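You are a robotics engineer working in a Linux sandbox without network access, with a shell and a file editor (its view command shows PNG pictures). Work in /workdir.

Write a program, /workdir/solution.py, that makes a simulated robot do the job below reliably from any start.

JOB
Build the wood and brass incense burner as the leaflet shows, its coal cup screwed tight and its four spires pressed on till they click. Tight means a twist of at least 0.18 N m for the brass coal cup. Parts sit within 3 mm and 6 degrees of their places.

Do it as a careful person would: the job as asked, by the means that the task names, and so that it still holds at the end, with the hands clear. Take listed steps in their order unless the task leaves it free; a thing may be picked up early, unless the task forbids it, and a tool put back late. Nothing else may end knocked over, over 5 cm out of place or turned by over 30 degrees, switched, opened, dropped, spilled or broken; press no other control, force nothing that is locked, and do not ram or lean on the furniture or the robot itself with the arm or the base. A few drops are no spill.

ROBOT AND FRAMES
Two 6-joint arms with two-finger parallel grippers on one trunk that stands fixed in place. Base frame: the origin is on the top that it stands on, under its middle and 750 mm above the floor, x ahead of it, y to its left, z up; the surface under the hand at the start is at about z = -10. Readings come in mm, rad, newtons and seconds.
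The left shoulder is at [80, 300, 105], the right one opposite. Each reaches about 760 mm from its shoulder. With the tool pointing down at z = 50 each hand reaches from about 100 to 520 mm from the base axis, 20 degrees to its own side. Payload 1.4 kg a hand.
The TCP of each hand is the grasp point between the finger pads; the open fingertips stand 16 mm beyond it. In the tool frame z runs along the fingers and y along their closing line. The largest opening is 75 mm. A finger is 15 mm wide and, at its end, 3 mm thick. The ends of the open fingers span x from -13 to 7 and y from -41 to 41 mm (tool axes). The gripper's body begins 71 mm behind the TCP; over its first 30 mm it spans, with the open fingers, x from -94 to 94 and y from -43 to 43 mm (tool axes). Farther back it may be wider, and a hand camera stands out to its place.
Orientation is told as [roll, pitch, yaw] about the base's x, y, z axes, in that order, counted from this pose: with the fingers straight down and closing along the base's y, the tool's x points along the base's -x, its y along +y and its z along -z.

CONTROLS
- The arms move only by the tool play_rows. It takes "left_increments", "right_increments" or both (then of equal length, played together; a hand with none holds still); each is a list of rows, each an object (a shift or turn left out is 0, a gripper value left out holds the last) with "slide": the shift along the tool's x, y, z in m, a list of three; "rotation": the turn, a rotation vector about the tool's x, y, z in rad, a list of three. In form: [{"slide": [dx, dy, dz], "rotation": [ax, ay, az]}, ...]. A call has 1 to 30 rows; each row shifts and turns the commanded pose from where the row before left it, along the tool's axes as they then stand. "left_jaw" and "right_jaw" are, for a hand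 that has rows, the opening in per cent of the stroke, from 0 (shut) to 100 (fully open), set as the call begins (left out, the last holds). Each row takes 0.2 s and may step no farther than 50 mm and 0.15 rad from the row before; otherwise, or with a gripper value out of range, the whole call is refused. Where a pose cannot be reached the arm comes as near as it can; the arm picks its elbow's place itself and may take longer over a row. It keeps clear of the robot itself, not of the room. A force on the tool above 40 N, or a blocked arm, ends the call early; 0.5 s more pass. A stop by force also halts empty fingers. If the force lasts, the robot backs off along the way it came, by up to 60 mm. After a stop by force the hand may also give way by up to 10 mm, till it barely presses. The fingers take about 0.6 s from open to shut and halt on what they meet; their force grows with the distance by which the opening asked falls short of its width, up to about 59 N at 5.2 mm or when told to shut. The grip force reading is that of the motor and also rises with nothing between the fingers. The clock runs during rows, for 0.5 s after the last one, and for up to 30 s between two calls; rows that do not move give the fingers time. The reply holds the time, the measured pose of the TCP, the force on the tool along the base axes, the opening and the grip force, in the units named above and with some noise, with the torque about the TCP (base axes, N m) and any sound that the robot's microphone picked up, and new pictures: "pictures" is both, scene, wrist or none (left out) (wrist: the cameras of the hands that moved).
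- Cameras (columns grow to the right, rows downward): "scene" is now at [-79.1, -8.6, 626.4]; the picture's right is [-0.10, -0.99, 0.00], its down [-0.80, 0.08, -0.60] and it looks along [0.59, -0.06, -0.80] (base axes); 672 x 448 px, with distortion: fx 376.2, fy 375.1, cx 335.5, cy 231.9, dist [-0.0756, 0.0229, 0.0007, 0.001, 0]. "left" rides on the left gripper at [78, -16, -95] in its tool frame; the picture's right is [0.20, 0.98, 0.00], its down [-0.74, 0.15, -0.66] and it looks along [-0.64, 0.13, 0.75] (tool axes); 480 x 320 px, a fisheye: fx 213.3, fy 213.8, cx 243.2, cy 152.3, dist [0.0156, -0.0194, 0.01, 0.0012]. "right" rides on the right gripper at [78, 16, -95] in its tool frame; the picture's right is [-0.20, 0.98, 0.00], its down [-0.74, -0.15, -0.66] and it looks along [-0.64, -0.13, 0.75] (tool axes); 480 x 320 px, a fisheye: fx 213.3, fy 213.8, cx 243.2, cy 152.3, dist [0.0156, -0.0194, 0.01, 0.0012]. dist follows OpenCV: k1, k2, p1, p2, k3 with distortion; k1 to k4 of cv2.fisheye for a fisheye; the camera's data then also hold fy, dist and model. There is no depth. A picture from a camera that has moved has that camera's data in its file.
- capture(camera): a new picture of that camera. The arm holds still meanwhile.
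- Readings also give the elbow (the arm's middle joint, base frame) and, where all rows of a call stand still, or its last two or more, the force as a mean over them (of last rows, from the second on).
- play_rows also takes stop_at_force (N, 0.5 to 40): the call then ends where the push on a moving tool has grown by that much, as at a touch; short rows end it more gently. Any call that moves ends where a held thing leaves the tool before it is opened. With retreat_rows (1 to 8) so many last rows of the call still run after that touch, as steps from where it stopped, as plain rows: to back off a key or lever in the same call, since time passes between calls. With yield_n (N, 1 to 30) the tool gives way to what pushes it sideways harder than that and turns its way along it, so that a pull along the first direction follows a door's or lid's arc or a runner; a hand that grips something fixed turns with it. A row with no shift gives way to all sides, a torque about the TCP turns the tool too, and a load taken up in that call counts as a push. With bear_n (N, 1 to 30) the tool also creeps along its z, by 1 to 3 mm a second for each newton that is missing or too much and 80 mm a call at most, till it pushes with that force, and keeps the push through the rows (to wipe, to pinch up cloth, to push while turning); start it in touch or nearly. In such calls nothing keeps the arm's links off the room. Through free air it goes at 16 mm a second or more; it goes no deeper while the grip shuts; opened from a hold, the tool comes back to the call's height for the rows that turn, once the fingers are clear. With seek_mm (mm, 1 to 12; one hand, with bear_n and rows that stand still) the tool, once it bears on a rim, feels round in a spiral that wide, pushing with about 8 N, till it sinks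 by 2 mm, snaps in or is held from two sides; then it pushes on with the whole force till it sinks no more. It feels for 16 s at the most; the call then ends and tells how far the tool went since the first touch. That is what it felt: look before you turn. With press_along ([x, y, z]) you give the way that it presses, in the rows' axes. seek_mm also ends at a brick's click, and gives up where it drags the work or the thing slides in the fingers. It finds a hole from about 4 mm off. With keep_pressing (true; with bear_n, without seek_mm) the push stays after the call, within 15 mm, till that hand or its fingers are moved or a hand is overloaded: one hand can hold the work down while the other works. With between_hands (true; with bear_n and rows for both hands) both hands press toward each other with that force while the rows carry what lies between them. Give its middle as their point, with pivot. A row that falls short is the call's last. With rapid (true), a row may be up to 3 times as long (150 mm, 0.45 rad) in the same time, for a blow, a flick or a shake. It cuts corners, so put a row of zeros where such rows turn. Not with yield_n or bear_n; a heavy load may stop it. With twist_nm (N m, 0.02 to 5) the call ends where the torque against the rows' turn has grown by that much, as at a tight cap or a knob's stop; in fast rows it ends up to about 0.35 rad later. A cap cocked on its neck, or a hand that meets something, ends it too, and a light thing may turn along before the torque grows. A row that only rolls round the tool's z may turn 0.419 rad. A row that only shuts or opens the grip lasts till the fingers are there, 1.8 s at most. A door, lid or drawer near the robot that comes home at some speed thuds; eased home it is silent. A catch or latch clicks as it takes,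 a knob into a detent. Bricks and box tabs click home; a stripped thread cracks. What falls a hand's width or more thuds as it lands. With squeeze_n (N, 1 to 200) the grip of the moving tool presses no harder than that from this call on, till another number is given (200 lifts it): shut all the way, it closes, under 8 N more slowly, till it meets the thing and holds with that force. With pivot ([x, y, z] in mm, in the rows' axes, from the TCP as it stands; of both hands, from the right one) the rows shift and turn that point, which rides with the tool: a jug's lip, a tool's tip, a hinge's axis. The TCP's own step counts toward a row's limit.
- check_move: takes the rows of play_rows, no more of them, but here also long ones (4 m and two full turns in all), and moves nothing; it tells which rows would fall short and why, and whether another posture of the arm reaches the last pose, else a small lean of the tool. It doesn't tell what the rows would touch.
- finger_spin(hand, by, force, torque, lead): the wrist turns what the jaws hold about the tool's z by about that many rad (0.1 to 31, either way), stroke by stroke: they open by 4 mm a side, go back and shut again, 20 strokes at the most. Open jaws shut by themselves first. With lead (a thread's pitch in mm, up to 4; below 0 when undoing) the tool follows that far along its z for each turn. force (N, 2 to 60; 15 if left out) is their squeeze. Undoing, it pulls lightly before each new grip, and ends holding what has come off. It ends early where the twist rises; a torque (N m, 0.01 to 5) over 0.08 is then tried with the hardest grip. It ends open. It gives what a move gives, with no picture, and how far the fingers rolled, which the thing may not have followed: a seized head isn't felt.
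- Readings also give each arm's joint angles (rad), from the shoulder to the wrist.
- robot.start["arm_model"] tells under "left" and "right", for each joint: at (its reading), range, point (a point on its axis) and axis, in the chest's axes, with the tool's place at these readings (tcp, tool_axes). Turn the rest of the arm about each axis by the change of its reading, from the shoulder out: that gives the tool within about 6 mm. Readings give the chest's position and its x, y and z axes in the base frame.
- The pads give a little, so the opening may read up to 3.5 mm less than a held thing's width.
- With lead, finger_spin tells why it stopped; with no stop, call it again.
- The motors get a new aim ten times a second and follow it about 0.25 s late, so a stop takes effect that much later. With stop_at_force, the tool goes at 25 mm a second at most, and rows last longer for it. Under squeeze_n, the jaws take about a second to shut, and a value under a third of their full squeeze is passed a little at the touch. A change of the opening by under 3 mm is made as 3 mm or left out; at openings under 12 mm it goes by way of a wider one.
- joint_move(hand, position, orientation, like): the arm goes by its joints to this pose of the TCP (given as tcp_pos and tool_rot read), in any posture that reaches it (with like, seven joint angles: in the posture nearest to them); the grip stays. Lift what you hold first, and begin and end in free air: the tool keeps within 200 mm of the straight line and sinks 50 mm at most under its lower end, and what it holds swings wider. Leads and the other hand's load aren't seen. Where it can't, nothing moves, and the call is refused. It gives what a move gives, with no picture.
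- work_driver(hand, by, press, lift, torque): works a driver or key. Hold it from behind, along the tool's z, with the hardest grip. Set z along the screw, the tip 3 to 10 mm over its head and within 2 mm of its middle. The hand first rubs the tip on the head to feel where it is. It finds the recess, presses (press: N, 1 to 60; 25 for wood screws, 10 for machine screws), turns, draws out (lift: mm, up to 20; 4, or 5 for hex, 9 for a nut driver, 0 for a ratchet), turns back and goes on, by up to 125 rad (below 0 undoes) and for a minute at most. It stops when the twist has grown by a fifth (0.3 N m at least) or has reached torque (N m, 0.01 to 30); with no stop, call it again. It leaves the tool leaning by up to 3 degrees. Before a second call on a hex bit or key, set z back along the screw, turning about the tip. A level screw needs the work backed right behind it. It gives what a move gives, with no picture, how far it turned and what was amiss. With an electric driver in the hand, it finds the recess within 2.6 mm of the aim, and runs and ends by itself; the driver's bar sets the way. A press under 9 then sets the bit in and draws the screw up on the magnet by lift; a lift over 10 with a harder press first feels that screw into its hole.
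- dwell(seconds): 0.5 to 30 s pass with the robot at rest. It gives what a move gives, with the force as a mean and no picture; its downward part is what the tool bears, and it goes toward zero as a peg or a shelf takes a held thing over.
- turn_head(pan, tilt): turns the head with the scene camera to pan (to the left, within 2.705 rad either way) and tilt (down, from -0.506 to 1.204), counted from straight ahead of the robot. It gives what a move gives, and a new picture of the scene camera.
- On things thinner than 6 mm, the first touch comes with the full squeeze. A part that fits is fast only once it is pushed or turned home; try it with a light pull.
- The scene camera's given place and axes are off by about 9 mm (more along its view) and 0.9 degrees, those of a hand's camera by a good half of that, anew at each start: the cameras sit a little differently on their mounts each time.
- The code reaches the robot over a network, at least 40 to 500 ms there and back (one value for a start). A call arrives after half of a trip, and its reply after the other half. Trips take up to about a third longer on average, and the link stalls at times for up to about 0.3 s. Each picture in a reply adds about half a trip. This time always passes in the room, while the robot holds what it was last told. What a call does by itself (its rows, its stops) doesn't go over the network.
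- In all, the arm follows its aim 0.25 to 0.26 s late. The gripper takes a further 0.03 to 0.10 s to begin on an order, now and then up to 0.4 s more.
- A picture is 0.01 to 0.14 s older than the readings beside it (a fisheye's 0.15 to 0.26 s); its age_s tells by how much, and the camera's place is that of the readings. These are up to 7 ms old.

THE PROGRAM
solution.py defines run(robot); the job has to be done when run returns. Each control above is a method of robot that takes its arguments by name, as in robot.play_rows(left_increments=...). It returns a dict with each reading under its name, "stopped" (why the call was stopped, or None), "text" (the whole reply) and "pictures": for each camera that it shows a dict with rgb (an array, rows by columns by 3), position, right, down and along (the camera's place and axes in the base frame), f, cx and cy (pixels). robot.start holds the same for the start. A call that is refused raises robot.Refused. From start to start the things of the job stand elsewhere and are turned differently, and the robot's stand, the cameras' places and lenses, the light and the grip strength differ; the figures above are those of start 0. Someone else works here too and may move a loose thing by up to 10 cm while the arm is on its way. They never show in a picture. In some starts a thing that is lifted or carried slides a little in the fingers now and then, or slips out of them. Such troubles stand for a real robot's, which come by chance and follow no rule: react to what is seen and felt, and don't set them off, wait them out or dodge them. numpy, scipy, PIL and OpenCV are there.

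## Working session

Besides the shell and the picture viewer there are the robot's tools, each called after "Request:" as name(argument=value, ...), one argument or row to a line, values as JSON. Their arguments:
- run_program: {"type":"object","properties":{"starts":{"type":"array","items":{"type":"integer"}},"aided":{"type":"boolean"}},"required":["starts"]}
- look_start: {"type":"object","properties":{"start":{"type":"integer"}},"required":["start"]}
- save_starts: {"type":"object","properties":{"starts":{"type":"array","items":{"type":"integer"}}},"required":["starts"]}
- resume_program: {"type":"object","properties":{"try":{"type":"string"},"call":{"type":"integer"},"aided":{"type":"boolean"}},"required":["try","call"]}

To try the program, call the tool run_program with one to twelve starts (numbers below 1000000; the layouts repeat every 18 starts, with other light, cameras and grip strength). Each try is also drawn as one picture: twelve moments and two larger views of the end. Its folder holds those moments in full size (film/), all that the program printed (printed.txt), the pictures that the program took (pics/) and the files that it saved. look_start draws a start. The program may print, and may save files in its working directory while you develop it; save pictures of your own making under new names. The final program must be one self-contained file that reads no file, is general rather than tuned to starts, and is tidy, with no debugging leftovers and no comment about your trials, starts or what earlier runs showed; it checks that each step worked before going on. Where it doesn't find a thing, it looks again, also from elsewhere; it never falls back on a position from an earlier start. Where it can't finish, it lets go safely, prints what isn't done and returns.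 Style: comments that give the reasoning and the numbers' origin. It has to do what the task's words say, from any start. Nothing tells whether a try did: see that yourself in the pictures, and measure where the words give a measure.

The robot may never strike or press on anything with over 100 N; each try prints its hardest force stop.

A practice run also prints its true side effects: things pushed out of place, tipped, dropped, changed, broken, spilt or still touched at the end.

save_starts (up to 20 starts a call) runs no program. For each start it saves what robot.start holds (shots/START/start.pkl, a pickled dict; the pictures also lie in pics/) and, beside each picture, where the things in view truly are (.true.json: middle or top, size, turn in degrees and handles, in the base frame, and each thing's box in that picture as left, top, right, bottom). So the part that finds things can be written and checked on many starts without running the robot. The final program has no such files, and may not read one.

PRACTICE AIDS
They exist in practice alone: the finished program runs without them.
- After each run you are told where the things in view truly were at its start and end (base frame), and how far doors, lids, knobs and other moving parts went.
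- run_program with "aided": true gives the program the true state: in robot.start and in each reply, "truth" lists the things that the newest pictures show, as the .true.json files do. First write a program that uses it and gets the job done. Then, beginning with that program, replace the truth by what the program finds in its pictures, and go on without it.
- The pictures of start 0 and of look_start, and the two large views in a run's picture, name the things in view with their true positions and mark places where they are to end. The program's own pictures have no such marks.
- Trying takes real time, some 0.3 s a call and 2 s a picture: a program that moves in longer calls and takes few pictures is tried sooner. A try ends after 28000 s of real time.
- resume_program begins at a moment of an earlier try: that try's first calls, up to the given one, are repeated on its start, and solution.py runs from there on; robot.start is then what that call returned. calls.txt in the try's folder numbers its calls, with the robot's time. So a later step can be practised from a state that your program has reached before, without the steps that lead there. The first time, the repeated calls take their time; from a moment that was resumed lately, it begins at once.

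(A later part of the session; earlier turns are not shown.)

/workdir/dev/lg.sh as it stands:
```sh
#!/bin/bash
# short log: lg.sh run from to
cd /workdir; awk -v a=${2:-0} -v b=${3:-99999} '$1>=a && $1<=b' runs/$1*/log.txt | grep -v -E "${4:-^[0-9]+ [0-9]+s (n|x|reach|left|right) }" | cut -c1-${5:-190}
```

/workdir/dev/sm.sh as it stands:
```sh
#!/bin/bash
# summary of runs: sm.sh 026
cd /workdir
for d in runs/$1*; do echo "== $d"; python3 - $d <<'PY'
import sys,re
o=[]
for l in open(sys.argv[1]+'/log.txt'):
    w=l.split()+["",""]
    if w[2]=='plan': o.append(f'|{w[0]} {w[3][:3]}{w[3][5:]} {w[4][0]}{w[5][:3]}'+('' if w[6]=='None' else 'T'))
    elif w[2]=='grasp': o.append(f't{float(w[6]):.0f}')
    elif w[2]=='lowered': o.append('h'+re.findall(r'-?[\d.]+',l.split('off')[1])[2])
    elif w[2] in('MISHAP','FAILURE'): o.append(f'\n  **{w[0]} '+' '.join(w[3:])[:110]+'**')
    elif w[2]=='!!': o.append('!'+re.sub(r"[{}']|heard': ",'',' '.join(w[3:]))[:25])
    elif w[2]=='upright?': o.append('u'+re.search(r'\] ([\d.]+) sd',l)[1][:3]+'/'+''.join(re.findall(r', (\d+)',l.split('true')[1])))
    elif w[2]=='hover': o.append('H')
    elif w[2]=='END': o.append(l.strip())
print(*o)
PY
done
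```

```bash
cd /workdir && dev/sm.sh 069; dev/lg.sh 069 | head -90; cat src/c_parts.py
```

```text
== runs/069_start112
t40 
  **532 the spire does not click  ** t30 
  **557 the spire does not click  ** t30 
  **583 the spire does not click  ** !snap   t30 
  **611 the spire does not click  ** t30 
  **640 the spire does not click  ** t30 
  **666 the spire does not click  ** |670 spi2 r3.4 t30 
  **686 the foot is not where it was  ** H H H H H H H H 
  **743 no hand can look there  ** H H H 
  **750 no hand can look there  ** H 
  **750 no hand can look there  ** H 
  **750 no hand can look there  ** H H H H H H H H H 
  **806 no hand can look there  ** H H H 
  **813 no hand can look there  ** H 
  **813 no hand can look there  ** H 
  **813 no hand can look there  ** H 
  **816 the foot cannot be found  ** 
  **822 the foot is not where it was  ** 824 1481s END cpu 61.58
508 0s ADVANCE spire
508 0s sits spire2 True [-0.1 0. -0.6] 1.08
509 835s TRUE pill(251,-96,82 y-94 t0) pill(262,-155,82 y-109 t0) spir(323,239,4 y90 t90) spir(226,-77,180 y-126 t0) spir(310,316,4 y32 t90)
513 842s   pic1 l: head+84(1.9,0.7) foot+95(0.3,0.1) cup+59(0.1,-0.1) spire2+0(1.5,0.0) pilla2+91(0.3,0.4) pilla3+91(0.0,0.0) pilla1+0(0.0,-0.0)
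515 845s   pic2 l: head+73(1.2,0.4) foot+94(0.3,0.2) cup-31 spire2+0(0.3,-0.1) pilla1+0(0.0,-0.0) pilla3+87(0.1,-0.0) pilla2+92(0.3,0.4)
517 848s   pic3 l: foot+96(1.5,0.1) head+83(0.4,-0.5) pilla1+0(0.0,-0.0) spire2+0(0.2,-0.1) pilla2+94(0.2,0.3) pilla3+95(0.0,-0.0) cup-9
519 852s grasp left spire2 tilt 39.83 push [ 0.3 -0.2 -0.6] tz -31 -20 F [-0.4 0.3 0.8] w 13.7
532 876s MISHAP the spire does not click
535 879s   pic4 l: foot+95(0.3,0.4) head+79(0.1,-0.2) cup-40 spire2+0(1.2,-0.3) pilla1+0(0.1,-0.0) pilla2+96(0.1,0.2) pilla3+92(0.1,-0.1)
535 879s DISENGAGE
536 882s ADVANCE spire
536 882s sits spire2 True [-0.2 -0.1 1. ] 0.18
539 887s   pic5 l: foot+96(0.9,0.5) head+92(0.1,0.0) cup-42 spire2+0(0.4,-0.0) pilla1+0(0.1,-0.0) pilla3+77(0.1,-0.1) pilla2+90(0.1,0.2)
541 890s   pic6 l: foot+96(0.4,0.2) head+94(0.1,-0.2) cup-23 spire2+0(0.0,-0.0) pilla1+0(0.0,-0.0) pilla3+85(0.1,-0.1) pilla2+94(0.1,0.1)
543 893s   pic7 l: foot+96(0.3,0.2) head+74(0.1,-0.2) cup-20 spire2+0(0.0,-0.0) pilla1+0(0.0,-0.0) pilla3+93(0.1,-0.1) pilla2+97(0.1,0.2)
544 897s grasp left spire2 tilt 30.23 push [ 0. -0.2 -1. ] tz -28 -20 F [ 0.2 0.8 -2.5] w 13.7
557 918s MISHAP the spire does not click
560 922s   pic8 l: foot+96(1.6,-0.1) head+93(0.2,-0.4) cup+47(0.1,0.0) spire2+0(1.3,-0.6) pilla1-0 pilla3+85(0.1,-0.1) pilla2+88(0.1,0.1)
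560 922s DISENGAGE
561 925s ADVANCE spire
561 925s sits spire2 True [-0.3 -0.1 1.2] 0.6
564 929s   pic9 l: foot+94(0.9,0.3) head+91(0.0,-0.2) cup+65(0.0,-0.0) spire2+0(0.2,-0.1) pilla1+0(0.0,-0.0) pilla3+75(0.0,-0.0) pilla2+87(0.1,0.1)
566 932s   pic10 l: foot+94(1.4,0.4) head+86(0.2,0.0) cup-23 spire2+0(0.1,-0.0) pilla1+0(0.0,-0.0) pilla2+92(0.1,0.1) pilla3+84(0.0,-0.1)
568 935s   pic11 l: foot+95(0.3,0.1) head+85(0.2,-0.3) cup-36 spire2+0(0.2,-0.1) pilla1+0(0.0,-0.0) pilla2+95(0.1,0.1) pilla3+88(0.0,-0.0)
570 939s grasp left spire2 tilt 30.31 push [ 0. 0.1 -0.1] tz -5 -30 F [-0.4 1.4 -0.2] w 13.7
583 961s MISHAP the spire does not click
584 962s !! {'heard': 'snap'}
586 965s   pic12 l: foot+94(0.9,-0.1) head+89(0.1,-0.2) cup+53(0.1,-0.1) spire2+0(0.8,-0.3) pilla1+0(0.0,-0.0) pilla2+95(0.0,0.1) pilla3+83(0.0,-0.0)
586 965s DISENGAGE
587 968s ADVANCE spire
587 968s sits spire2 True [-0.2 -0.2 0.5] 0.34
592 981s   pic13 r: head+93(3.0,0.4) cup+79(0.1,-0.3) spire2-38 pilla1+74(0.1,0.1) foot+97(0.2,0.2)
594 984s   pic14 r: head+94(0.4,0.1) cup+73(0.1,-0.1) spire2+75(0.7,0.5) foot+99(0.2,-0.1) pilla1+73(0.0,0.0)
596 987s   pic15 r: head+87(1.0,0.1) cup+75(0.1,-0.1) foot+97(0.3,-0.1) spire2+86(0.3,0.2) pilla1+73(0.0,0.0) pilla2+0(0.1,-0.0)
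598 991s grasp right spire2 tilt 30.21 push [-0.1 0.3 -0.5] tz 21 0 F [-0.1 -0.5 0.3] w 14.1
611 1013s MISHAP the spire does not click
614 1016s   pic16 r: head+95(0.6,0.1) cup+81(0.0,-0.1) foot+98(0.3,-0.0) spire2+72(0.6,0.2) pilla1+79(0.1,0.1)
614 1016s DISENGAGE
615 1020s ADVANCE spire
615 1020s sits spire2 True [-0.2 0.3 -0.3] 0.4
620 1033s   pic17 l: foot+96(3.6,-0.4) head+95(0.2,-0.1) cup+71(0.1,-0.0) spire2+0(0.5,0.1) pilla3+86(0.1,-0.1)
622 1036s   pic18 l: foot+98(0.8,0.1) head+77(0.1,-0.1) cup-40 pilla1+0(0.0,-0.0) pilla3+80(0.1,-0.1) spire2+0(0.1,0.0) pilla2+95(0.1,0.1)
624 1039s   pic19 l: foot+97(1.2,0.2) head+69(0.3,-0.4) pilla1+0(0.1,-0.0) cup-36 pilla3+88(0.1,-0.0) spire2+0(0.1,-0.0) pilla2+99(0.1,0.1)
627 1045s grasp left spire2 tilt 30.36 push [ 0.2 -0.2 -1.6] tz 23 30 F [ 1.1 -0.9 -0.9] w 13.7
640 1066s MISHAP the spire does not click
643 1070s   pic20 l: foot+97(0.6,0.0) head+94(0.1,0.0) cup-46 spire2+0(0.4,-0.0) pilla1+0(0.0,-0.0) pilla3+83(0.0,-0.0) pilla2+98(0.0,0.0)
643 1070s DISENGAGE
644 1073s ADVANCE spire
644 1073s sits spire2 True [-0.2 -0.1 0.2] 0.19
647 1078s   pic21 l: foot+86(0.8,0.3) head+82(0.1,-0.4) cup+62(0.1,-0.1) pilla3+82(0.1,-0.1) spire2+86(0.1,0.1)
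649 1080s   pic22 l: foot+90(0.6,0.2) head+81(0.2,-0.3) cup+57(0.0,-0.1) pilla3+81(0.0,-0.0) spire2+85(0.1,-0.1) pilla1+0(0.0,-0.0)
651 1083s   pic23 l: foot+93(2.1,0.2) head+84(0.3,-0.2) cup-34 pilla3+80(0.0,-0.0) spire2+68(0.3,-0.3) pilla1+0(0.0,0.0)
653 1088s grasp left spire2 tilt 30.01 push [-0.2 -0.3 -0.6] tz -6 30 F [-0.3 0.2 -0.2] w 13.7
666 1109s MISHAP the spire does not click
669 1113s   pic24 l: foot+88(1.2,0.3) head+81(0.1,-0.2) cup+73(0.0,-0.0) pilla1+0(0.0,0.0) spire2+85(0.5,-0.2) pilla3+82(0.0,-0.0)
669 1113s DISENGAGE
670 1116s ADVANCE spire
670 1116s plan spire2 right 3.41 None 0.11
675 1130s   pic25 r: head+89(1.1,-0.2) cup+77(0.1,-0.0) foot+96(0.1,0.1) pilla1+0(0.0,-0.0) pilla2+0(0.0,-0.1) spire2+89(0.5,0.2)
677 1133s   pic26 r: head+85(1.0,0.1) cup+76(0.2,-0.3) foot+90(0.2,-0.1) pilla1+0(0.0,-0.0) spire2+95(0.1,0.1) pilla2+63(0.0,-0.0)
679 1136s   pic27 r: head+88(0.5,0.2) foot+91(0.2,-0.2) cup+62(0.1,-0.1) spire2+67(0.1,0.1) pilla1+73(0.0,0.0) pilla2+80(0.0,0.0)
680 1140s grasp right spire2 tilt 30.0 push [-0.1 -0.1 -0. ] tz 3 -10 F [ 0.1 -0.9 -0.3] w 13.7
681 1142s TRUE foot(271,-125,75 y14 t3) pill(294,-89,84 y-92 t3) pill(236,-102,87 y-91 t3) pill(250,-161,87 y-107 t3) spin(273,-125,86 y-91 t3) head(275,-124,145 y13 t3) cup(276,-124,166 y-1
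682 1142s   pic28 r: spire2-41
682 1142s place right spire2 
683 1146s TRUE foot(371,-214,80 y10 t9) pill(398,-180,86 y-96 t9) pill(339,-189,95 y-95 t9) pill(349,-248,95 y-110 t9) spin(374,-214,90 y-94 t9) head(382,-212,150 y8 t9) cup(385,-212,170 y-1
685 1148s TRUE pill(407,-238,86 y-96 t9)
685 1148s   pic29 r: head-11 cup-13 foot-17 spire2+46(0.0,-0.0)
686 1148s   pic30 s: foot-8 head-18 cup-0
686 1148s MISHAP the foot is not where it was
686 1148s DISENGAGE
687 1152s TRUE foot(369,-211,88 y12 t11) pill(405,-234,92 y-94 t11) pill(394,-175,93 y-93 t11) pill(336,-187,105 y-93 t11) pill(348,-246,104 y-108 t11) spin(372,-210,98 y-92 t11) head(383,-2
688 1152s   pic31 r: spire2+47(0.0,-0.0)
689 1152s TRUE pill(407,-231,92 y-92 t11)
689 1152s   pic32 r: spire2+50(0.0,-0.0)
690 1152s TRUE foot(371,-207,88 y16 t11) pill(409,-228,92 y-90 t11) pill(394,-170,93 y-90 t11) pill(352,-243,103 y-105 t11) spin(374,-207,98 y-89 t11) head(385,-205,157 y14 t11) cup(389,-205
690 1152s   pic33 s: holde+100(0.2,0.1) dome-37 spire3+91(0.0,-0.0) spire0+78(0.0,0.0) spire1+97(0.1,0.0) foot-28
690 1152s adopt foot [ 363.5 -217.5 27. ] 0 False
690 1152s adopt foot [ 364. -217.9 27. ] 0 False
690 1152s adopt foot [ 366.2 -210.4 27. ] 0 False
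690 1152s hover [ 283.6 -125.9 60. ]
691 1161s TRUE foot(369,-351,240 y-27 t9) pill(382,-392,244 y-134 t9) pill(410,-340,251 y-133 t9) pill(357,-312,257 y-133 t9) pill(329,-364,250 y-148 t9) spin(370,-352,251 y-132 t9) head(372
695 1168s   pic34 l:
698 1177s   pic35 s:
699 1177s   pic36 s: holde+98(0.2,-0.1) dome+93(0.2,0.1) spire3+97(0.1,0.1) spire1+97(0.0,-0.0) spire0+92(0.0,-0.0)
700 1180s TRUE pill(379,-392,243 y-134 t9)
700 1180s   pic37 s:
701 1180s   pic38 s: holde+96(0.3,-0.0) spire1+92(0.1,0.1) spire3+88(0.1,0.0) spire0+89(0.0,-0.0) dome+83(0.2,-0.0)
702 1184s TRUE foot(366,-351,239 y-27 t9)
702 1184s   pic39 s:
# --------------------------------------------------------------------------------------
# The parts. Their profiles were fitted to close pictures, to about 0.3 mm. A part's origin
# is the middle of its lower end, and its z points up when it is in its place.
# --------------------------------------------------------------------------------------

FOOT_TOP, ROD_TOP = 53.9, 150.6
TENON, SHAFT = 11.0, 64.0  # a pillar's ends, and its length between them (the spindle's too)
HEAD_FLOOR, HEAD_RIM, PIN = 22.0, 48.0, 8.5
CUP_RIM, DOME_LIP = 54.0, 6.2
THREAD, PITCH = 4.0, 1.0  # how far the cup is screwed down, and how far with each turn
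WALL_SLOPE = np.arctan2(60 - 46.1, HEAD_RIM - HEAD_FLOOR)  # of the head's outer faces
SPINS = np.arange(0, 360, 15) * DEG


def mirrored(half, length):
    return half + [(r, length - z) for r, z in half[::-1]]


def grip(point, depth, tilt, axes=np.eye(3)):
    """The tool with a point at some depth between its pads, and its camera side tilted down."""
    return pose(point, axes @ turn(Y, -tilt * DEG) @ DOWN) @ pose([1, 0, -depth])


class Kind:
    """A kind of thing. The first of its bodies is the main one."""

    def __init__(self, name, bodies, marks=()):
        self.name, self.shape, self.body = name, Shape(bodies, marks), bodies[0]


class Part(Kind):
    """A kind of round or square thing.

    rests: the leans, in degrees, in which it can lie on the table, the usual one first;
    width: between the pads when it is held; hold: the height on it that the pads take;
    depth: how far beyond the TCP that is; tilts: the tool's, in degrees, the best first;
    travel: how far it sinks from where it first meets its peg or hole to its seat;
    weight: in newtons."""

    def __init__(self, name, bodies, marks=(), rests=(0,), width=0, hold=0, depth=0, tilts=(),
                 travel=0, weight=0.3):
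        super().__init__(name, bodies, marks)
        self.rests, self.width, self.hold, self.depth = rests, width, hold, depth
        self.travel, self.weight = travel, weight
        self.radius, self.height = self.body.start.max(0)
        self.reversal = pose(UP * self.height, DOWN)  # turns it end for end
        self.spins = SPINS[::6] if self.body.square else SPINS
        self.grips = [(grip(UP * hold, depth, tilt), abs(tilt - tilts[0]) / 40) for tilt in tilts]
        # A few points on its edges, about a centimetre apart, stand for it when it is carried.
        points = np.vstack([body.creases[:, 0] + body.at for body in bodies])
        cells = points // min(self.radius, 15)
        self.skin = points[np.unique(cells, axis=0, return_index=True)[1]]

    def span(self, hold):
        """Its width between the pads in a grip, which is the tool's pose in its own frame."""
        return self.height if abs(hold[2, 1]) > 0.9 else self.width

    def resting(self, rest, headings):
        """Its poses on a level face, with its middle over that face's origin."""
        sine, cosine = np.sin(rest * DEG), np.cos(rest * DEG)
        place = [-sine * self.height / 2, 0, (self.body.start @ [sine, -cosine]).max()]
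        return pose(axes=turn(Z, headings)) @ pose(place, turn(Y, rest * DEG))


FOOT = Part('foot',
            [Body(WOOD, [(0, 0), (62, 0), (62, 11.4), (58, 11.4), (43.9, 39.9), (46, 40),
                         (46, FOOT_TOP), (0, FOOT_TOP)], square=True),
             Body(BRASS, [(0, FOOT_TOP), (2.8, FOOT_TOP), (2.8, ROD_TOP - 1.5), (1.6, ROD_TOP),
                          (0, ROD_TOP)])],
            [(ring(4.8, *corner * 30, FOOT_TOP), HOLE, WOOD) for corner in CORNERS]
            + panels(51.6, 26.1, -25.3 * DEG, (35, 9.2), 12.6, 6))
HOLDER = Part('pillar holder', [Body(BEECH, [(0, 0), (50, 0), (50, 20), (0, 20)], square=True)])
TIN = Part('tin of polish', [Body(BRASS, [(0, 0), (39.5, 0), (39.5, 28), (0, 28)])])
SPINDLE = Part('spindle',
               [Body(RED, mirrored([(0, 0), (12.7, 0), (12.7, 7.7), (7.9, 14), (11.4, 23),
                                    (12.2, 29)], SHAFT))],
               [(ring(4, 0, 0, SHAFT), HOLE, RED)],
               rests=(0, 90), width=26, hold=60, depth=5, tilts=(30, 20, 10, 0, -12, 40, 50, 60, 72),
               travel=ROD_TOP - FOOT_TOP)
PILLAR = Part('pillar',
              [Body(WOOD, mirrored([(0, 0), (3.2, 0), (4.35, 1.5), (4.35, TENON), (8.8, TENON),
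                                    (8.8, 18.2), (8.1, 24.3), (6.5, 27.4), (8.2, 40.8)],
                                   SHAFT + 2 * TENON))],
              rests=(90,), width=18, hold=70, depth=5, tilts=(24, 32, 14, 2, -12, 42, 52, 62, 74),
              travel=TENON)
HEAD = Part('head',
            [Body(WOOD, [(0, 0), (46.1, 0), (46.1, 21.7), (60, HEAD_RIM), (45.1, HEAD_RIM),
                         (36, HEAD_FLOOR), (0, HEAD_FLOOR)], square=True)]
            + [Body(BRASS, [(0, 0), (2.3, 0), (2.3, PIN - 1), (1.4, PIN), (0, PIN)],
                    at=(*corner * 53, HEAD_RIM)) for corner in CORNERS],
            [(ring(3.7, 0, 0, HEAD_FLOOR), HOLE, WOOD)] + panels(53.3, 35, WALL_SLOPE, (38.5, 9.3), 13.8, 6.2),
            width=13.5, weight=1.8, travel=ROD_TOP - FOOT_TOP - SHAFT)
CUP = Part('coal cup',
           [Body(BRASS, [(0, 0), (15.7, 0), (15.5, 15.6), (23.8, 25.4), (27.3, 37.6),
                         (27.5, CUP_RIM), (25, CUP_RIM), (24.5, 38), (15, 23), (0, 23)])],
           rests=(0, 71), width=55, weight=1.5, hold=46, depth=6, tilts=(28, 18, 5, -8, 38, 48, 58),
           travel=HEAD.travel - HEAD_FLOOR)
SPIRE = Part('spire',
             [Body(BRASS, [(0, 0), (7.3, 0), (7.3, 2.7), (6.5, 5), (7.3, 7.5), (7.2, 16.7),
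                           (4.6, 23.2), (1, 33), (0, 33)])],
             [(ring(3, 0, 0, 0)[::-1], HOLE, BRASS)],
             rests=(90, 0), width=14.5, hold=13, depth=10, tilts=(30, 20, 10, 0, 40, 48, 56), travel=PIN)
DOME = Part('dome',
            [Body(BRASS, [(0, 0), (24, 0), (24, DOME_LIP), (28, DOME_LIP), (27.2, 8.5), (23.6, 16),
                          (18.5, 22), (12, 26.8), (5.4, 31), (6.8, 35), (6.8, 45.6), (0, 50.5)])],
            rests=(0, 119), width=14, hold=41, depth=10, tilts=(35, 25, 12, 0, -12, 45, 55),
            travel=DOME_LIP)
# A camera that is level with a pillar's top can hardly tell whether it leans that way.
PILLAR.grips = [(hold, cost + (lean(hold) < 145 * DEG)) for hold, cost in PILLAR.grips]
# The head is wider than the hand opens, so it is taken by a wall. It would swing till the
# wall's outer face lay flat on a pad, so the tool leans by that slope from the outset.
HEAD.grips = [(grip([0, -49.5, 39.5], 7, tilt, turn(X, WALL_SLOPE) @ turn(Z, side)),
               abs(tilt - 15) / 40) for tilt in (-10, 2, 15, 28, 40) for side in (0, np.pi)]

# In the leaflet's order: what each kind of part goes on, and its seats there.
SEATS = {SPINDLE: (FOOT, [pose(FOOT_TOP * UP)]),
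         PILLAR: (FOOT, [pose([*corner * 30, FOOT_TOP - TENON]) for corner in CORNERS]),
         HEAD: (FOOT, [pose((FOOT_TOP + SHAFT) * UP)]),
         CUP: (HEAD, [pose(HEAD_FLOOR * UP)]),
         SPIRE: (HEAD, [pose([*corner * 53, HEAD_RIM]) for corner in CORNERS]),
         DOME: (CUP, [pose((CUP_RIM - DOME_LIP) * UP)])}
HOLDER_SEATS = [pose([*corner * 26, HOLDER.height - TENON]) for corner in CORNERS]

# The leaflet is an A3 card that leans back on a prop; its x runs to the reader's right.
LEAFLET_FACE = pose([0, -97, 0], turn(X, 63.2 * DEG))
LEAFLET = Kind('leaflet',
               [Block(TABLE, *[np.array([[x, -97, 0], [x, 97, 0], [x, 37, 265]], float)
                               for x in (-210, 210)], False)],
               [(apply(LEAFLET_FACE, (CORNERS * 34 + [102, 49]) @ np.eye(2, 3)), WOOD, TABLE)])
# The middles of its printed pictures, the dark square "from above" first.
LEAFLET_PRINT = apply(LEAFLET_FACE, np.array(
    [[102, 49], [-100, 30], [-100, 71], [-149, 118], [-48, 125], [-149, 203], [-49, 201],
     [52, 200], [153, 233]]) @ np.eye(2, 3))
```

```bash
cd /workdir && cat src/e_arm.py; cat dev/wrap.py
```

```text
# --------------------------------------------------------------------------------------
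# The arms: their kinematics, and the calls that move them.
# --------------------------------------------------------------------------------------

# From robot.start["arm_model"]: each joint's axis, its angle at zero, and the next link.
JOINTS = [(Z, 0, (20, 0, 0)), (Y, 0, (0, 0, 264)), (Y, -np.pi / 2, (245, 0, 60)),
          (Y, -np.pi / 2, (0, 0, -74)), (X, 0, (0, 0, 0)), (Z, 0, (-44, 0, -166.3))]
# The joints' ranges. The elbow is straight at 0.24, where the arm would lose its way.
LOWEST = np.array([-2.58, -1.535, 0.42, -1.535, -1.535, -2.059])
HIGHEST = np.array([2.58, 2.059, 3.054, 1.535, 1.535, 2.059])
# N mm for each radian that a joint is held off its command, as pressing on the table shows.
STIFFNESS = np.array([78, 78, 78, 10, 10, 10]) * 1e3
ROW_UNITS = np.repeat([1000, 1], 3)


def room(postures):
    """How far postures are from the nearest end of a joint."""
    return np.minimum(postures - LOWEST, HIGHEST - postures).min(-1)


class Mishap(Exception):
    """A step did not go as it should, and has to be taken up anew."""


class Failure(Exception):
    """The job cannot be finished."""


class Arm:
    """One arm in the terms of its motors' readings."""

    def __init__(self, link, name, side):
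        self.link, self.name, self.side = link, name, side
        self.base = np.array([60.0, 300.0 * side, 105.0])
        self.hear(link.reply)
        self.command = self.read  # rows add up on the commanded pose, which no reading tells
        self.adrift = True  # so it is only roughly known at first, and after a stop
        self.balked = []  # the postures in which it has stopped short

    def hear(self, reply):
        axes = Rotation.from_euler('xyz', reply[self.name + '_tool_rot']).as_matrix() @ DOWN
        self.read = pose(reply[self.name + '_tcp_pos'], axes)
        self.load = np.r_[reply[self.name + '_wrist_force'],
                          1e3 * np.array(reply[self.name + '_wrist_torque'])]
        self.opening = reply[self.name + '_grip_width']

    def chain(self, angles):
        """The poses of the six links, each at its joint, and of the tool."""
        angles = np.asarray(angles, float)
        place, axes, frames = self.base, np.eye(3), []
        for number, (axis, zero, link) in enumerate(JOINTS):
            axes = axes @ turn(axis, angles[..., number] + zero)
            frames.append(pose(place, axes))
            place = place + axes @ np.array(link, float)
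        return frames + [pose(place, axes @ DOWN)]

    def solve(self, tool):
        """The joint angles, elbow up. Out of reach, the elbow comes out straight."""
        axes = tool[..., :3, :3] @ DOWN
        wrist = tool[..., :3, 3] - axes @ np.array(JOINTS[5][2]) - self.base
        first = bearing(wrist)
        rest = turn(Z, -first) @ axes
        pitch = np.arctan2(rest[..., 0, 2], rest[..., 2, 2])
        out = norm(wrist[..., :2]) - JOINTS[0][2][0] - JOINTS[3][2][2] * np.sin(pitch)
        high = wrist[..., 2] - JOINTS[3][2][2] * np.cos(pitch)
        upper, fore = norm(JOINTS[1][2]), norm(JOINTS[2][2])
        bend = np.arccos(np.clip((out ** 2 + high ** 2 - upper ** 2 - fore ** 2)
                                 / (2 * upper * fore), -1, 1))
        shoulder = np.arctan2(out, high) - np.arctan2(fore * np.sin(bend),
                                                      upper + fore * np.cos(bend))
        elbow = bend + np.arcsin(JOINTS[2][2][2] / fore)
        return np.stack([first, shoulder, elbow, pitch + np.pi - shoulder - elbow,
                         -np.arcsin(np.clip(rest[..., 1, 2], -1, 1)),
                         np.arctan2(rest[..., 1, 0], rest[..., 1, 1])], -1)

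    def jacobian(self, angles):
        """The tool's shift and turn along the base axes (rows) for each joint (columns)."""
        *links, tool = self.chain(angles)
        axes = np.array([link[:3, joint[0]] for link, joint in zip(links, JOINTS)])
        return np.c_[np.cross(axes, tool[:3, 3] - np.array(links)[:, :3, 3]), axes].T

    def lag(self):
        return self.solve(self.command) - self.solve(self.read)

    def give(self, point=(0, 0, 0), angles=None):
        """The joints' lag (rows) for each force and torque that a point of the tool exerts."""
        angles = self.solve(self.read) if angles is None else angles
        shift = adjoint(pose(-self.chain(angles)[-1][:3, :3] @ point))
        return (shift @ self.jacobian(angles) / STIFFNESS).T

    def recall(self):
        """After a call that ended early, the load tells where the command has been left."""
        self.command = self.chain(self.solve(self.read) - self.give() @ self.load)[-1]
        self.adrift = True

    def anchor(self):
        """In free air, a joint_move to the commanded pose makes sure of it again. That control
        falls short near the joints' ends."""
        if room(self.solve(self.command)) > 0.15:
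            angles = Rotation.from_matrix(self.command[:3, :3] @ DOWN).as_euler('xyz')
            with contextlib.suppress(Mishap):
                self.link.call('joint_move', hand=self.name, position=self.command[:3, 3].tolist(),
                               orientation=angles.tolist(),
                               like=self.link.reply[self.name + '_joint angles'])
                self.adrift = False

    def play(self, poses=(), opening=None, still=0, **options):
        """Command these poses, one a row. Returns why the arm stopped short, or None."""
        poses = [*poses] + [self.command, *poses][-1:] * still
        if opening is not None:
            options[self.name + '_jaw'] = float(np.clip(opening / 0.75, 0, 100))
        for first in range(0, len(poses), 30):
            rows = options[self.name + '_increments'] = []
            command = self.command
            for aim in poses[first:first + 30]:
                # The robot takes four decimals; the next row makes up for the rounding.
                step = (motion(command, aim) / ROW_UNITS).round(4)
                rows.append({'slide': step[:3].tolist(), 'rotation': step[3:].tolist()})
                command = nudged(command, step * ROW_UNITS)
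            reply = self.link.call('play_rows', **options)
            self.command = command
            trouble = reply['stopped'] or next(
                (reply[key] for key in reply if 'out of reach' in key), None)
            if trouble:
                self.balked.append(self.solve(self.read))
                self.recall()
                if 'now the measured one' in trouble:
                    self.command, self.adrift = self.read, False
                return str(trouble)
        return None

    def move(self, poses=(), **options):
        trouble = self.play(poses, **options)
        if trouble:
            raise Mishap(f'the {self.name} arm stopped: {trouble}')

    def line(self, posture, step, angle):
        """Poses along a straight way from the commanded pose, at most a step and an angle apart."""
        end = self.chain(np.clip(posture, LOWEST - 0.1 * np.eye(6)[2], HIGHEST))[-1]
        way = motion(self.command, end)
        count = int(max(norm(way[:3]) / step, norm(way[3:]) / angle)) + 1
        return [between(self.command, end, (i + 1) / count) for i in range(count)]

    def sweep(self, postures, step=40, angle=0.13):
        """Poses through joint postures, easing off at each so that the soft arm does not swing."""
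        poses, start = [], self.solve(self.command)
        for end in postures:
            for count in itertools.count(1):
                shares = (1 - np.cos(np.linspace(0, np.pi, count + 1))) / 2
                way = self.chain(start + shares[:, None] * (end - start))[-1]
                steps = inverse(way[:-1]) @ way[1:]
                if norm(steps[:, :3, 3]).max() < step and norm(rotvec(steps[:, :3, :3])).max() < angle:
                    break
            poses, start = poses + list(way[1:]), end
        return poses


# ---------------- development wrapper
import pickle,traceback,os,sys,time
np.set_printoptions(precision=1,suppress=True,linewidth=250)
NAMES={'incense burner foot':(FOOT,75.3),'turned pillar':(PILLAR,43),'red middle spindle':(SPINDLE,32),'incense burner head':(HEAD,28.2),'pierced brass dome':(DOME,25),'brass coal cup':(CUP,27),'brass corner spire':(SPIRE,16.5),'pillar holder':(HOLDER,10),'leaflet':(LEAFLET,132.5),'tin of brass polish':(TIN,14)}
def truepose(t): return pose(t['centre'],turn(Z,t['yaw']*DEG)@turn(Y,t['tilt']*DEG))@pose([0,0,-NAMES[t['name']][1]])
class D: n=0;t=0;pic=None;np_=0;job=None;im=None;line='';depth=0;rec=[]
def flush():
    if D.im is not None:
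        os.makedirs('ov',exist_ok=True);im=np.ascontiguousarray(D.im[::-1,::-1]) if D.fish else D.im
        cv2.imwrite(f'ov_{D.np_:03d}.jpg',im,[1,88]);D.im=None
    if D.line: print(D.line,file=open('log.txt','a'));D.line=''
def say(*a):
    flush();print(f'{D.n} {D.t:.0f}s',*[' '.join(str(round(x,2) if isinstance(x,float) else x).split()) for x in a],file=open('log.txt','a'))
D.T={};D.mis=0
def watch(T):
    T=T['things'] if isinstance(T,dict) else T;o=[]
    for t in T:
        if t['name'] not in NAMES: continue
        c=np.array(t['centre']);L=D.T.setdefault(t['name'],[]);k=NAMES[t['name']][0]
        if D.job and any(h.held and h.held.kind is k and norm(h.held.middle-c)<30 for h in D.job.hands): continue
        sq=k in(FOOT,HEAD,HOLDER,LEAFLET)
        if not any(norm(c-u['centre'])<3 and abs(t['tilt']-u['tilt'])<3 and(not sq or abs(t['yaw']-u['yaw'])<4) for u in(L if k in(PILLAR,SPIRE) else L[-1:])):
            if L and D.n>16: o.append(f"{k.name.split()[-1][:4]}({c[0]:.0f},{c[1]:.0f},{c[2]:.0f} y{t['yaw']:.0f} t{t['tilt']})")
            L.append(t)
    if o: say('TRUE',*o)
class Spy:
    def __init__(s,robot): s.r=robot;s.start=robot.start;s.Refused=robot.Refused;D.rec.append(('start',{},robot.start))
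    def __getattr__(s,name):
        def f(**kw):
            r=getattr(s.r,name)(**kw);D.n+=1;D.t=r.get('time_s',D.t);D.rec.append((name,kw,r))
            odd={k:r[k] for k in r if r[k] is not None and('reach' in k or 'sound' in k or k=='stopped' or k not in s.start and 'mean' not in k and 'allow' not in k and k not in('taken','truth','stops so far'))}
            if odd: say('  !!',odd)
            if r.get('truth'): watch(r['truth']);D.last=r['truth']
            for cam,p in r.get('pictures',{}).items():
                flush();D.np_+=1;D.fish=cam!='scene';D.line=f'{D.n} {D.t:.0f}s   pic{D.np_} {cam[0]}:'
                D.im=cv2.resize((255*(p['rgb'][...,::-1]/255.)**.7).astype(np.uint8),None,fx=2,fy=2,interpolation=cv2.INTER_CUBIC)
            return r
        return f
def hook(cls,name,before=None,after=None):
    if not hasattr(cls,name): return
    old=getattr(cls,name)
    def new(*a,**k):
        c=before(*a,**k) if before else None
        r=old(*a,**k)
        if after: after(c,r,*a,**k)
        return r
    setattr(cls,name,new)
def nm(t): return t.kind.name.split()[-1][:5]+(str(D.job.all(t.kind).index(t)) if t.kind in(PILLAR,SPIRE) else '')
def a_see(c,r,w,view,cam,th,*a,**k):
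    F=cam.sees(th);o=Outline(view,[(th.kind.shape,F)]+w.scene(cam,[th]));q=o.quality(F) if o.plain.sum() else 0
    D.fits[-1].update(result=r,end=F);m=th.kind.body.middle;d=apply(F,m)-apply(c[0],m);al=d@unit(apply(F,m))
    if r is not None: D.line+=f" {nm(th)}{'+' if r else '?' if r is None else '-'}{q*100:.0f}"+(f"({np.sqrt(max(0,d@d-al*al)):.1f},{al:.1f})" if r else '')
    if D.im is not None:
        for p in o.project(F)[0]:
            x,y=np.round(p*2+.5).astype(int);D.im[y,x]=(0,255,0) if r else (255,0,255)
D.fits=[]
def b_see(w,view,cam,th,*a,**k):
    sh={id(k.shape):i for i,k in enumerate(KINDS)};sh.update({id(fingers(h.opening)):float(h.opening) for h in w.hands})
    D.fits.append(dict(pic=D.np_,n=D.n,kind=KINDS.index(th.kind),held=any(h.held is th for h in w.hands),start=cam.sees(th),spread=w.belief.spread(cam,th),slack=w.belief.slopes(cam,th)@w.belief.slack(w.belief.chain(cam,th)-view.confirmed)@w.belief.slopes(cam,th).T,table=th.parent is w.table,fitted=th.fitted,
        scene=[(sh.get(id(s)) if id(s) in sh else (s.bodies[0].middles,s.bodies[0].radii),f) for s,f in w.scene(cam,[th])]))
    D.loos=False;return cam.sees(th),
hook(World,'see',b_see,a_see)
hook(Frame,'loosen',lambda *a:setattr(D,'loos',True))
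def stat(h,seat=None):
    p=h.push();s=f'push {p[:3]} tz {p[5]:.0f} {h.load[5]:.0f} F {-h.load[:3]} w {h.opening}'
    if seat is not None: m=motion(seat,h.held.pose if h.held else h.tool.pose@inverse(D.hold));s=f'off {m[:3]} {m[3:]/DEG} '+s
    return s
D.seat=None;D.hold=pose()
hook(Hand,'nudge',None,lambda c,r,h,*a,**k:D.seat is not None and say('    n',stat(h,D.seat)))
hook(Hand,'exert',None,lambda c,r,h,*a,**k:D.seat is not None and say('    x',a[2:],stat(h,D.seat)))
hook(Hand,'reach',lambda *a,**k:D.n,lambda c,r,h,tool,point=(0,0,8),*a,**k:say('   reach',D.n-c,apply(tool,point)-apply(h.tool.pose,point),'push',h.push()[:3]))
def sd(w,a,b): return np.sqrt(w.belief.spread(a,b).diagonal())/np.r_[1,1,1,DEG,DEG,DEG]
def b_lower(w,h,goal,seat,*a,**k): D.seat=goal.base.pose@seat;say('  lower',stat(h,D.seat),'sd',sd(w,goal.base,h.held))
hook(Job,'lower',b_lower,lambda c,r,w,h,*a,**k:say('  lowered',r,stat(h,D.seat)))
hook(Job,'let_go',lambda *a,**k:setattr(D,'seat',None))
D.scr=False
hook(Job,'screw',lambda *a:(setattr(D,'seat',None),setattr(D,'scr',True)))
hook(Job,'let_go',lambda *a:setattr(D,'scr',False))
hook(Hand,'exert',None,lambda c,r,h,t,p,f:D.scr and print(f'{f:.0f}:{h.load[5]:.0f},{-h.push()[5]:.0f}',end=' ' if f else '\n',file=open('screw.txt','a')))
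hook(Job,'press',lambda w,h,t,s:(setattr(D,'seat',t.pose),setattr(D,'hold',s)))
hook(Job,'grasp',None,lambda c,r,w,h,t,*a,**k:say('  grasp',h.name,nm(t),'tilt',180-lean(t.local)/DEG,stat(h)))
hook(Job,'sits',None,lambda c,r,w,t,b,s,*a,**k:t.parent is b and norm((inverse(s)@b.sees(t))[:2,3])<20 and say('  sits',nm(t),r,(inverse(s)@b.sees(t))[:3,3],float(lean(b.sees(t))/DEG)))
def b_ch(w,h,*a):
    return D.str
def a_ch(c,r,w,h,*a):
    if c: o=inverse(c[1])@c[0].sees(h.held);say('  upright?',o[:3,3],float(lean(o)/DEG),'sd',sd(w,c[0],h.held),'push',h.push()[:3],'true',[(t['centre'][2],t['tilt']) for t in D.last if 'pillar' in t['name'] and norm(h.held.middle-t['centre'])<25])
D.str=None;D.last=[]
hook(Job,'straighten',lambda w,h,b,s,o:setattr(D,'str',(b,s)),lambda *a:setattr(D,'str',None))
hook(Job,'check_hold',b_ch,a_ch)
hook(Job,'advance',lambda w,k:(say('ADVANCE',k.name),save(w)))
hook(Job,'disengage',lambda w:(setattr(D,'seat',None),say('DISENGAGE'),save(w,'dis')))
hook(Job,'place',lambda w,h,g:say('  place',h.name,nm(h.held),'table' if g.base is w.table else ''))
hook(Search,'adopt',None,lambda c,r,s,t,f:say('  adopt',nm(t),apply(f,t.kind.body.middle),int(lean(f)/DEG),t.known))
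hook(Survey,'hover',lambda w,p,*a:say('  hover',p))
_plan=plan
def plan(w,t,g):
    t0=time.time();r=_plan(w,t,g);say('  plan',nm(r.thing),r.hand and r.hand.name,float(r.cost),None if r.goal in(g,None) else r.goal.seats[0,:3,3],time.time()-t0);return r
_mi=Mishap.__init__
def _m(s,*a):
    _mi(s,*a);say('MISHAP',*a);D.mis+=1
    if D.mis==25: raise Failure('dev cap')
_print=print
def print(*a,**k):
    if not str(a[0]).startswith('Taking it'): _print(*a,**k)
Mishap.__init__=_m
KINDS=[k for k,_ in NAMES.values()]
def save(w,at=None):
    fr=w.belief.frames;ix=lambda f:None if f is None else fr.index(f)
    S=dict(at=at,cov=w.belief.cov,frames=[(ix(f.parent),KINDS.index(f.kind) if isinstance(f,Thing) else None,{k:v for k,v in vars(f).items() if k not in('belief','parent','kind','arm')}) for f in fr],
      setbacks=w.setbacks,daring=w.daring,origins=[h.origin and (ix(h.origin.base),h.origin.seats[:1]) for h in w.hands],hands=[(h.command,h.adrift,ix(h.held)) for h in w.hands],n=D.n)
    pickle.dump(S,open(f'ck_{D.n}.pkl','wb'))
def load(w,path):
    S=pickle.load(open(path,'rb'));fr=w.belief.frames
    for f,(p,k,v) in zip(fr,S['frames']): f.parent=None if p is None else fr[p];vars(f).update(v)
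    w.belief.cov=S['cov'];w.setbacks=S['setbacks'];D.n=S['n']
    for h,(c,l,t) in zip(w.hands,S['hands']): h.command,h.adrift,h.held=c,l,None if t is None else fr[t]
    w.daring=S.get('daring',0)
    for h,o in zip(w.hands,S.get('origins',[None]*2)):
        if h.held: h.origin=Goal(h.held.kind,fr[o[0]],o[1]) if o else Goal(h.held.kind,w.table,[pose()])
    return S['at']
def run(robot):
    now=robot.start;CK='/workdir/runs/CK';t0=time.process_time()
    if now['time_s']>0: robot.start=pickle.load(open(os.path.dirname(CK)+'/start.pkl','rb'))
    pickle.dump(robot.start,open('start.pkl','wb'))
    w=D.job=Job(Spy(robot));w.reply=now
    try:
        for h in w.hands: h.hear(now)
        if now['time_s']>0:
            w.take_stock=lambda:None
            if load(w,CK)=='dis':
                with contextlib.suppress(Mishap): w.disengage()
        try: w.build();print('BUILT')
        except Failure as e: print('FAILURE',e);say('FAILURE',e)
        w.withdraw()
    except Exception as e:
        say(traceback.format_exc());print(traceback.format_exc()[-500:])
    say('END cpu',time.process_time()-t0);pickle.dump(D.rec,open('rec.pkl','wb'));pickle.dump(D.fits,open('fits.pkl','wb'))
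    for h in w.hands: say(h.name,h.linkage.errors/DEG,motion(pose(h.base),h.linkage.parent.local)[:3],h.tool.local[:3,3])
```

```bash
cd /workdir && dev/lg.sh 069 519 586 'pic|reach' 170; cat dev/pr.py; cat runs/069_start112/printed.txt | head; ls runs/069_start112 | grep -v -E 'ov_|ck_'
```

```text
519 852s grasp left spire2 tilt 39.83 push [ 0.3 -0.2 -0.6] tz -31 -20 F [-0.4 0.3 0.8] w 13.7
520 854s x (4,) off [0.9 0.7 0.4] [ 0.2 -0.2 2.6] push [ 0. -0.3 -4.2] tz 88 10 F [ 0.7 -2.7 -2. ] w 13.7
521 856s x (8,) off [ 1.8 0.5 -0.6] [ 0.1 -0.7 -2.6] push [-0.1 -0.2 -8. ] tz -55 10 F [ 0.4 4.7 -9.2] w 13.7
522 857s x (12,) off [ 0.8 2.2 -1.5] [ 0.5 -0.5 2.7] push [ 0. -0.1 -11.9] tz 44 0 F [ -0.6 -2.4 -12.1] w 13.7
523 859s x (14,) off [ 2.5 1.7 -2.3] [ 0.5 -1.1 -2.7] push [ -0.1 -0.2 -13.8] tz -69 70 F [ 0.2 -0.3 -14.5] w 13.7
524 860s x (16,) off [ 1.4 2.8 -2.2] [ 0.9 -0.5 2.3] push [ -0.1 -0.1 -15.8] tz 130 -50 F [ 0.3 0.3 -14.7] w 13.7
525 862s x (18,) off [ 3.2 2.9 -4. ] [ 1. -1.2 -2.5] push [ -0. -0. -17.5] tz -96 70 F [ 0.1 2.1 -18.9] w 13.7
526 863s x (20,) off [ 1.6 3.5 -3.2] [ 0.9 -0.9 2.3] push [ -0.1 0. -19.7] tz 100 -50 F [ 0.2 -0.2 -18.7] w 13.7
527 864s x (22,) off [ 4.3 3.5 -6.4] [ 1.2 -1.8 -2.7] push [ -0.5 0.4 -21. ] tz -57 60 F [ 0.6 2.2 -20.9] w 13.7
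528 865s x (24,) off [ 2.2 4.2 -9.4] [ 1.9 -1.3 2.1] push [ -0.9 1. -21.9] tz 159 -100 F [ -0.6 -0. -22.4] w 13.7
529 867s x (26,) off [ 4.4 3.9 -10.1] [ 1.4 -1.9 -2.4] push [ -0.8 1.1 -24. ] tz -119 70 F [ -0.9 2.5 -24. ] w 13.7
530 868s x (28,) off [ 2.4 4.3 -10.1] [ 1.8 -1.4 1.9] push [ -1.1 1.2 -25.8] tz 189 -20 F [ -1. -0.6 -22.9] w 13.7
531 869s x (30,) off [ 5. 4. -10.6] [ 1.8 -2.2 -2.4] push [ -0.8 1.3 -27.9] tz -126 60 F [ -1.2 3.2 -26.9] w 13.7
532 876s x (2,) off [0.4 0.6 0.7] [0.3 0. 0. ] push [ 0.3 -0.3 -2.3] tz -11 10 F [ 0.2 0.6 -2. ] w 13.7
532 876s MISHAP the spire does not click
535 879s DISENGAGE
536 882s ADVANCE spire
536 882s sits spire2 True [-0.2 -0.1 1. ] 0.18
544 897s grasp left spire2 tilt 30.23 push [ 0. -0.2 -1. ] tz -28 -20 F [ 0.2 0.8 -2.5] w 13.7
545 898s x (4,) off [-0.1 0.5 0.6] [0.3 0.2 2.5] push [ 0.1 -0.1 -4.2] tz 88 -60 F [-0.4 -1.5 -3.2] w 13.7
546 900s x (8,) off [ 1. 0.6 -0.3] [ 0.2 -0.4 -2.4] push [ 0.1 -0.2 -8. ] tz -106 60 F [-0.8 1.6 -9. ] w 13.7
547 901s x (12,) off [ 0.1 1.2 -0.6] [ 0.3 -0.1 2.6] push [ 0. 0. -11.9] tz 67 -50 F [ -1.1 0.7 -13.2] w 13.7
548 903s x (14,) off [ 2.2 1.5 -1.7] [ 0.5 -0.7 -2.5] push [ -0. -0.1 -13.7] tz -75 20 F [ 0.7 -1.1 -15.7] w 13.7
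549 904s x (16,) off [ 1. 1.9 -1.9] [ 0.6 -0. 2.5] push [ -0. 0.1 -15.7] tz 93 -10 F [ 0.5 -0.8 -13.9] w 13.7
550 905s x (18,) off [ 3. 2.6 -3.8] [ 0.6 -1. -2.7] push [ -0.2 0.1 -17.3] tz -42 70 F [ -0.3 2.7 -18.6] w 13.7
551 906s x (20,) off [ 1.5 3.5 -4. ] [ 1. -0.7 2.2] push [ -0.1 0.2 -19.2] tz 115 -20 F [ -0.2 -0.6 -19.7] w 13.7
552 907s x (22,) off [ 3.1 3.2 -4.8] [ 0.9 -1.3 -2.6] push [ -0.2 0.2 -21.1] tz -75 80 F [ 0.1 1.3 -22.5] w 13.7
553 909s x (24,) off [ 2. 3.1 -8.7] [ 1.5 -0.9 2.1] push [ -0.7 1. -21.7] tz 160 -60 F [ -0.1 -0.7 -20.4] w 13.7
554 910s x (26,) off [ 3.6 3.2 -9.3] [ 1.6 -1.6 -2.6] push [ -0.5 1. -23.7] tz -67 50 F [ -0.4 2. -22.9] w 13.7
555 911s x (28,) off [ 1.7 3.6 -9.5] [ 1.8 -1. 2.1] push [ -0.7 1.2 -25.5] tz 149 -60 F [ 0.4 -0.1 -23.5] w 13.7
556 912s x (30,) off [ 3.7 3.5 -10.2] [ 1.7 -1.9 -2.4] push [ -0.6 1.3 -27.4] tz -104 50 F [ 0.2 2.3 -28.1] w 13.7
557 918s x (2,) off [ 0.7 -0.3 0.8] [ 0. 0.3 -0.3] push [-0. -0.1 -2.2] tz 79 30 F [-0.9 1.9 -5.2] w 13.7
557 918s MISHAP the spire does not click
560 922s DISENGAGE
561 925s ADVANCE spire
561 925s sits spire2 True [-0.3 -0.1 1.2] 0.6
570 939s grasp left spire2 tilt 30.31 push [ 0. 0.1 -0.1] tz -5 -30 F [-0.4 1.4 -0.2] w 13.7
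571 941s x (4,) off [ 0.5 0.8 -0.8] [ 0.3 -0.2 2.7] push [-0. -0. -3.8] tz 62 0 F [-1.2 -0.2 -5.8] w 13.3
572 943s x (8,) off [ 1.2 0.9 -1.3] [ 0.2 -0.8 -2.6] push [-0. -0.1 -7.7] tz -103 70 F [ 0.4 1.6 -9.3] w 13.3
573 944s x (12,) off [ 0.9 2. -2. ] [ 0.8 -0.3 2.6] push [ -0. -0. -11.5] tz 75 -10 F [ 0.6 -1. -10.6] w 13.3
574 945s x (14,) off [ 2.1 1.2 -2.3] [ 0.5 -1. -2.8] push [ -0.2 -0. -13.4] tz -45 50 F [ -0.2 1.5 -17.1] w 13.3
575 946s x (16,) off [ 1.2 3.3 -3. ] [ 0.7 -0.3 2.8] push [ 0. 0.1 -15.5] tz 13 -70 F [ 0.3 -1.2 -13.9] w 13.3
576 948s x (18,) off [ 2.5 2.6 -3.4] [ 0.6 -1. -2.8] push [ -0.2 0.1 -17.4] tz -46 40 F [ 0.2 1.2 -17.5] w 13.3
577 949s x (20,) off [ 1.2 3.7 -3.7] [ 0.9 -0.7 2.6] push [ -0.1 0.2 -19.3] tz 34 -30 F [ -0.5 -0.6 -18.8] w 13.3
578 951s x (22,) off [ 3. 3.8 -6.5] [ 1.3 -1.4 -2.4] push [ -0.2 0.5 -20.6] tz -131 80 F [ -0.6 2.3 -22.1] w 13.7
579 952s x (24,) off [ 1.8 4.4 -7.5] [ 1.5 -1.2 2.4] push [ -0.4 0.7 -22.2] tz 80 -120 F [ -1.3 -0.8 -19.8] w 13.7
580 953s x (26,) off [ 3.8 3.5 -10.5] [ 1.7 -1.7 -2.6] push [ -0.8 1.1 -23.3] tz -69 60 F [ 0.8 1.8 -24.1] w 13.7
581 954s x (28,) off [ 2.1 4.4 -11.1] [ 2.1 -1.4 1.9] push [ -0.9 1.3 -25.1] tz 182 -60 F [ -0.9 1.3 -23.9] w 13.7
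582 955s x (30,) off [ 3.1 4.5 -11.7] [ 1.8 -1.8 -2.8] push [ -0.8 1.5 -27. ] tz -65 30 F [ 0.1 0.6 -27.1] w 13.7
583 961s x (2,) off [ 0.5 0.6 -1.1] [ 0.2 0. -0. ] push [-0. 0.1 -1.7] tz 11 -30 F [-1.4 1.9 -3.5] w 13.7
583 961s MISHAP the spire does not click
584 962s !! {'heard': 'snap'}
586 965s DISENGAGE
import glob,re,sys,pickle,numpy as np
for d in sorted(sum((glob.glob(f'runs/{a}*') for a in sys.argv[1:]),[])):
    out=[];cur=[];snap=False;g=None
    try: L=open(d+'/log.txt').readlines()
    except: continue
    for l in L:
        m=re.search(r' x \((\d+),\) off \[([^\]]*)\].*push \[([^\]]*)\]',l)
        if 'snap' in l: snap=True
        if m and int(m[1])>=4: cur.append((-float(m[3].split()[2]),float(m[2].split()[2])));g=int(l.split()[0])
        elif cur and ('pic' in l or 'MISHAP' in l):
            out.append(f"{cur[-1][0]:.0f}{'' if snap else 'X'}({cur[-1][1]-cur[0][1]:.0f})");cur=[];snap=False
    if out:
        r=pickle.load(open(d+'/rec.pkl','rb'));n0=int(L[-1].split()[0])-len(r)+1;r=r[g-n0][2]
        print(d[14:],f"g{max(r['left_grasp_force'],r['right_grasp_force']):.0f}",*out,end=' | ')
FAILURE the foot cannot be found
calls.txt
film
film.png
fits.pkl
log.txt
ov
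pics
printed.txt
rec.pkl
solution.py
start.pkl
```

```bash
cd /workdir && python3 dev/pr.py 066 2>&1 | cut -c1-200 | head -60
```

```text
104 g57 15(-3) 18(-4) 15(-4) 15(-4) | 105 g52 15(-3) 15(-5) 22(-10) 20(-6) | 106 g53 18(-7) 18(-5) 17(-6) 12(-3) | 107 g57 19(-8) 16(-5) 15(-3) 13(-3) | 108 g59 18(-4) 18(-5) 18(-5) 12(-2) | 109 g56 1
```

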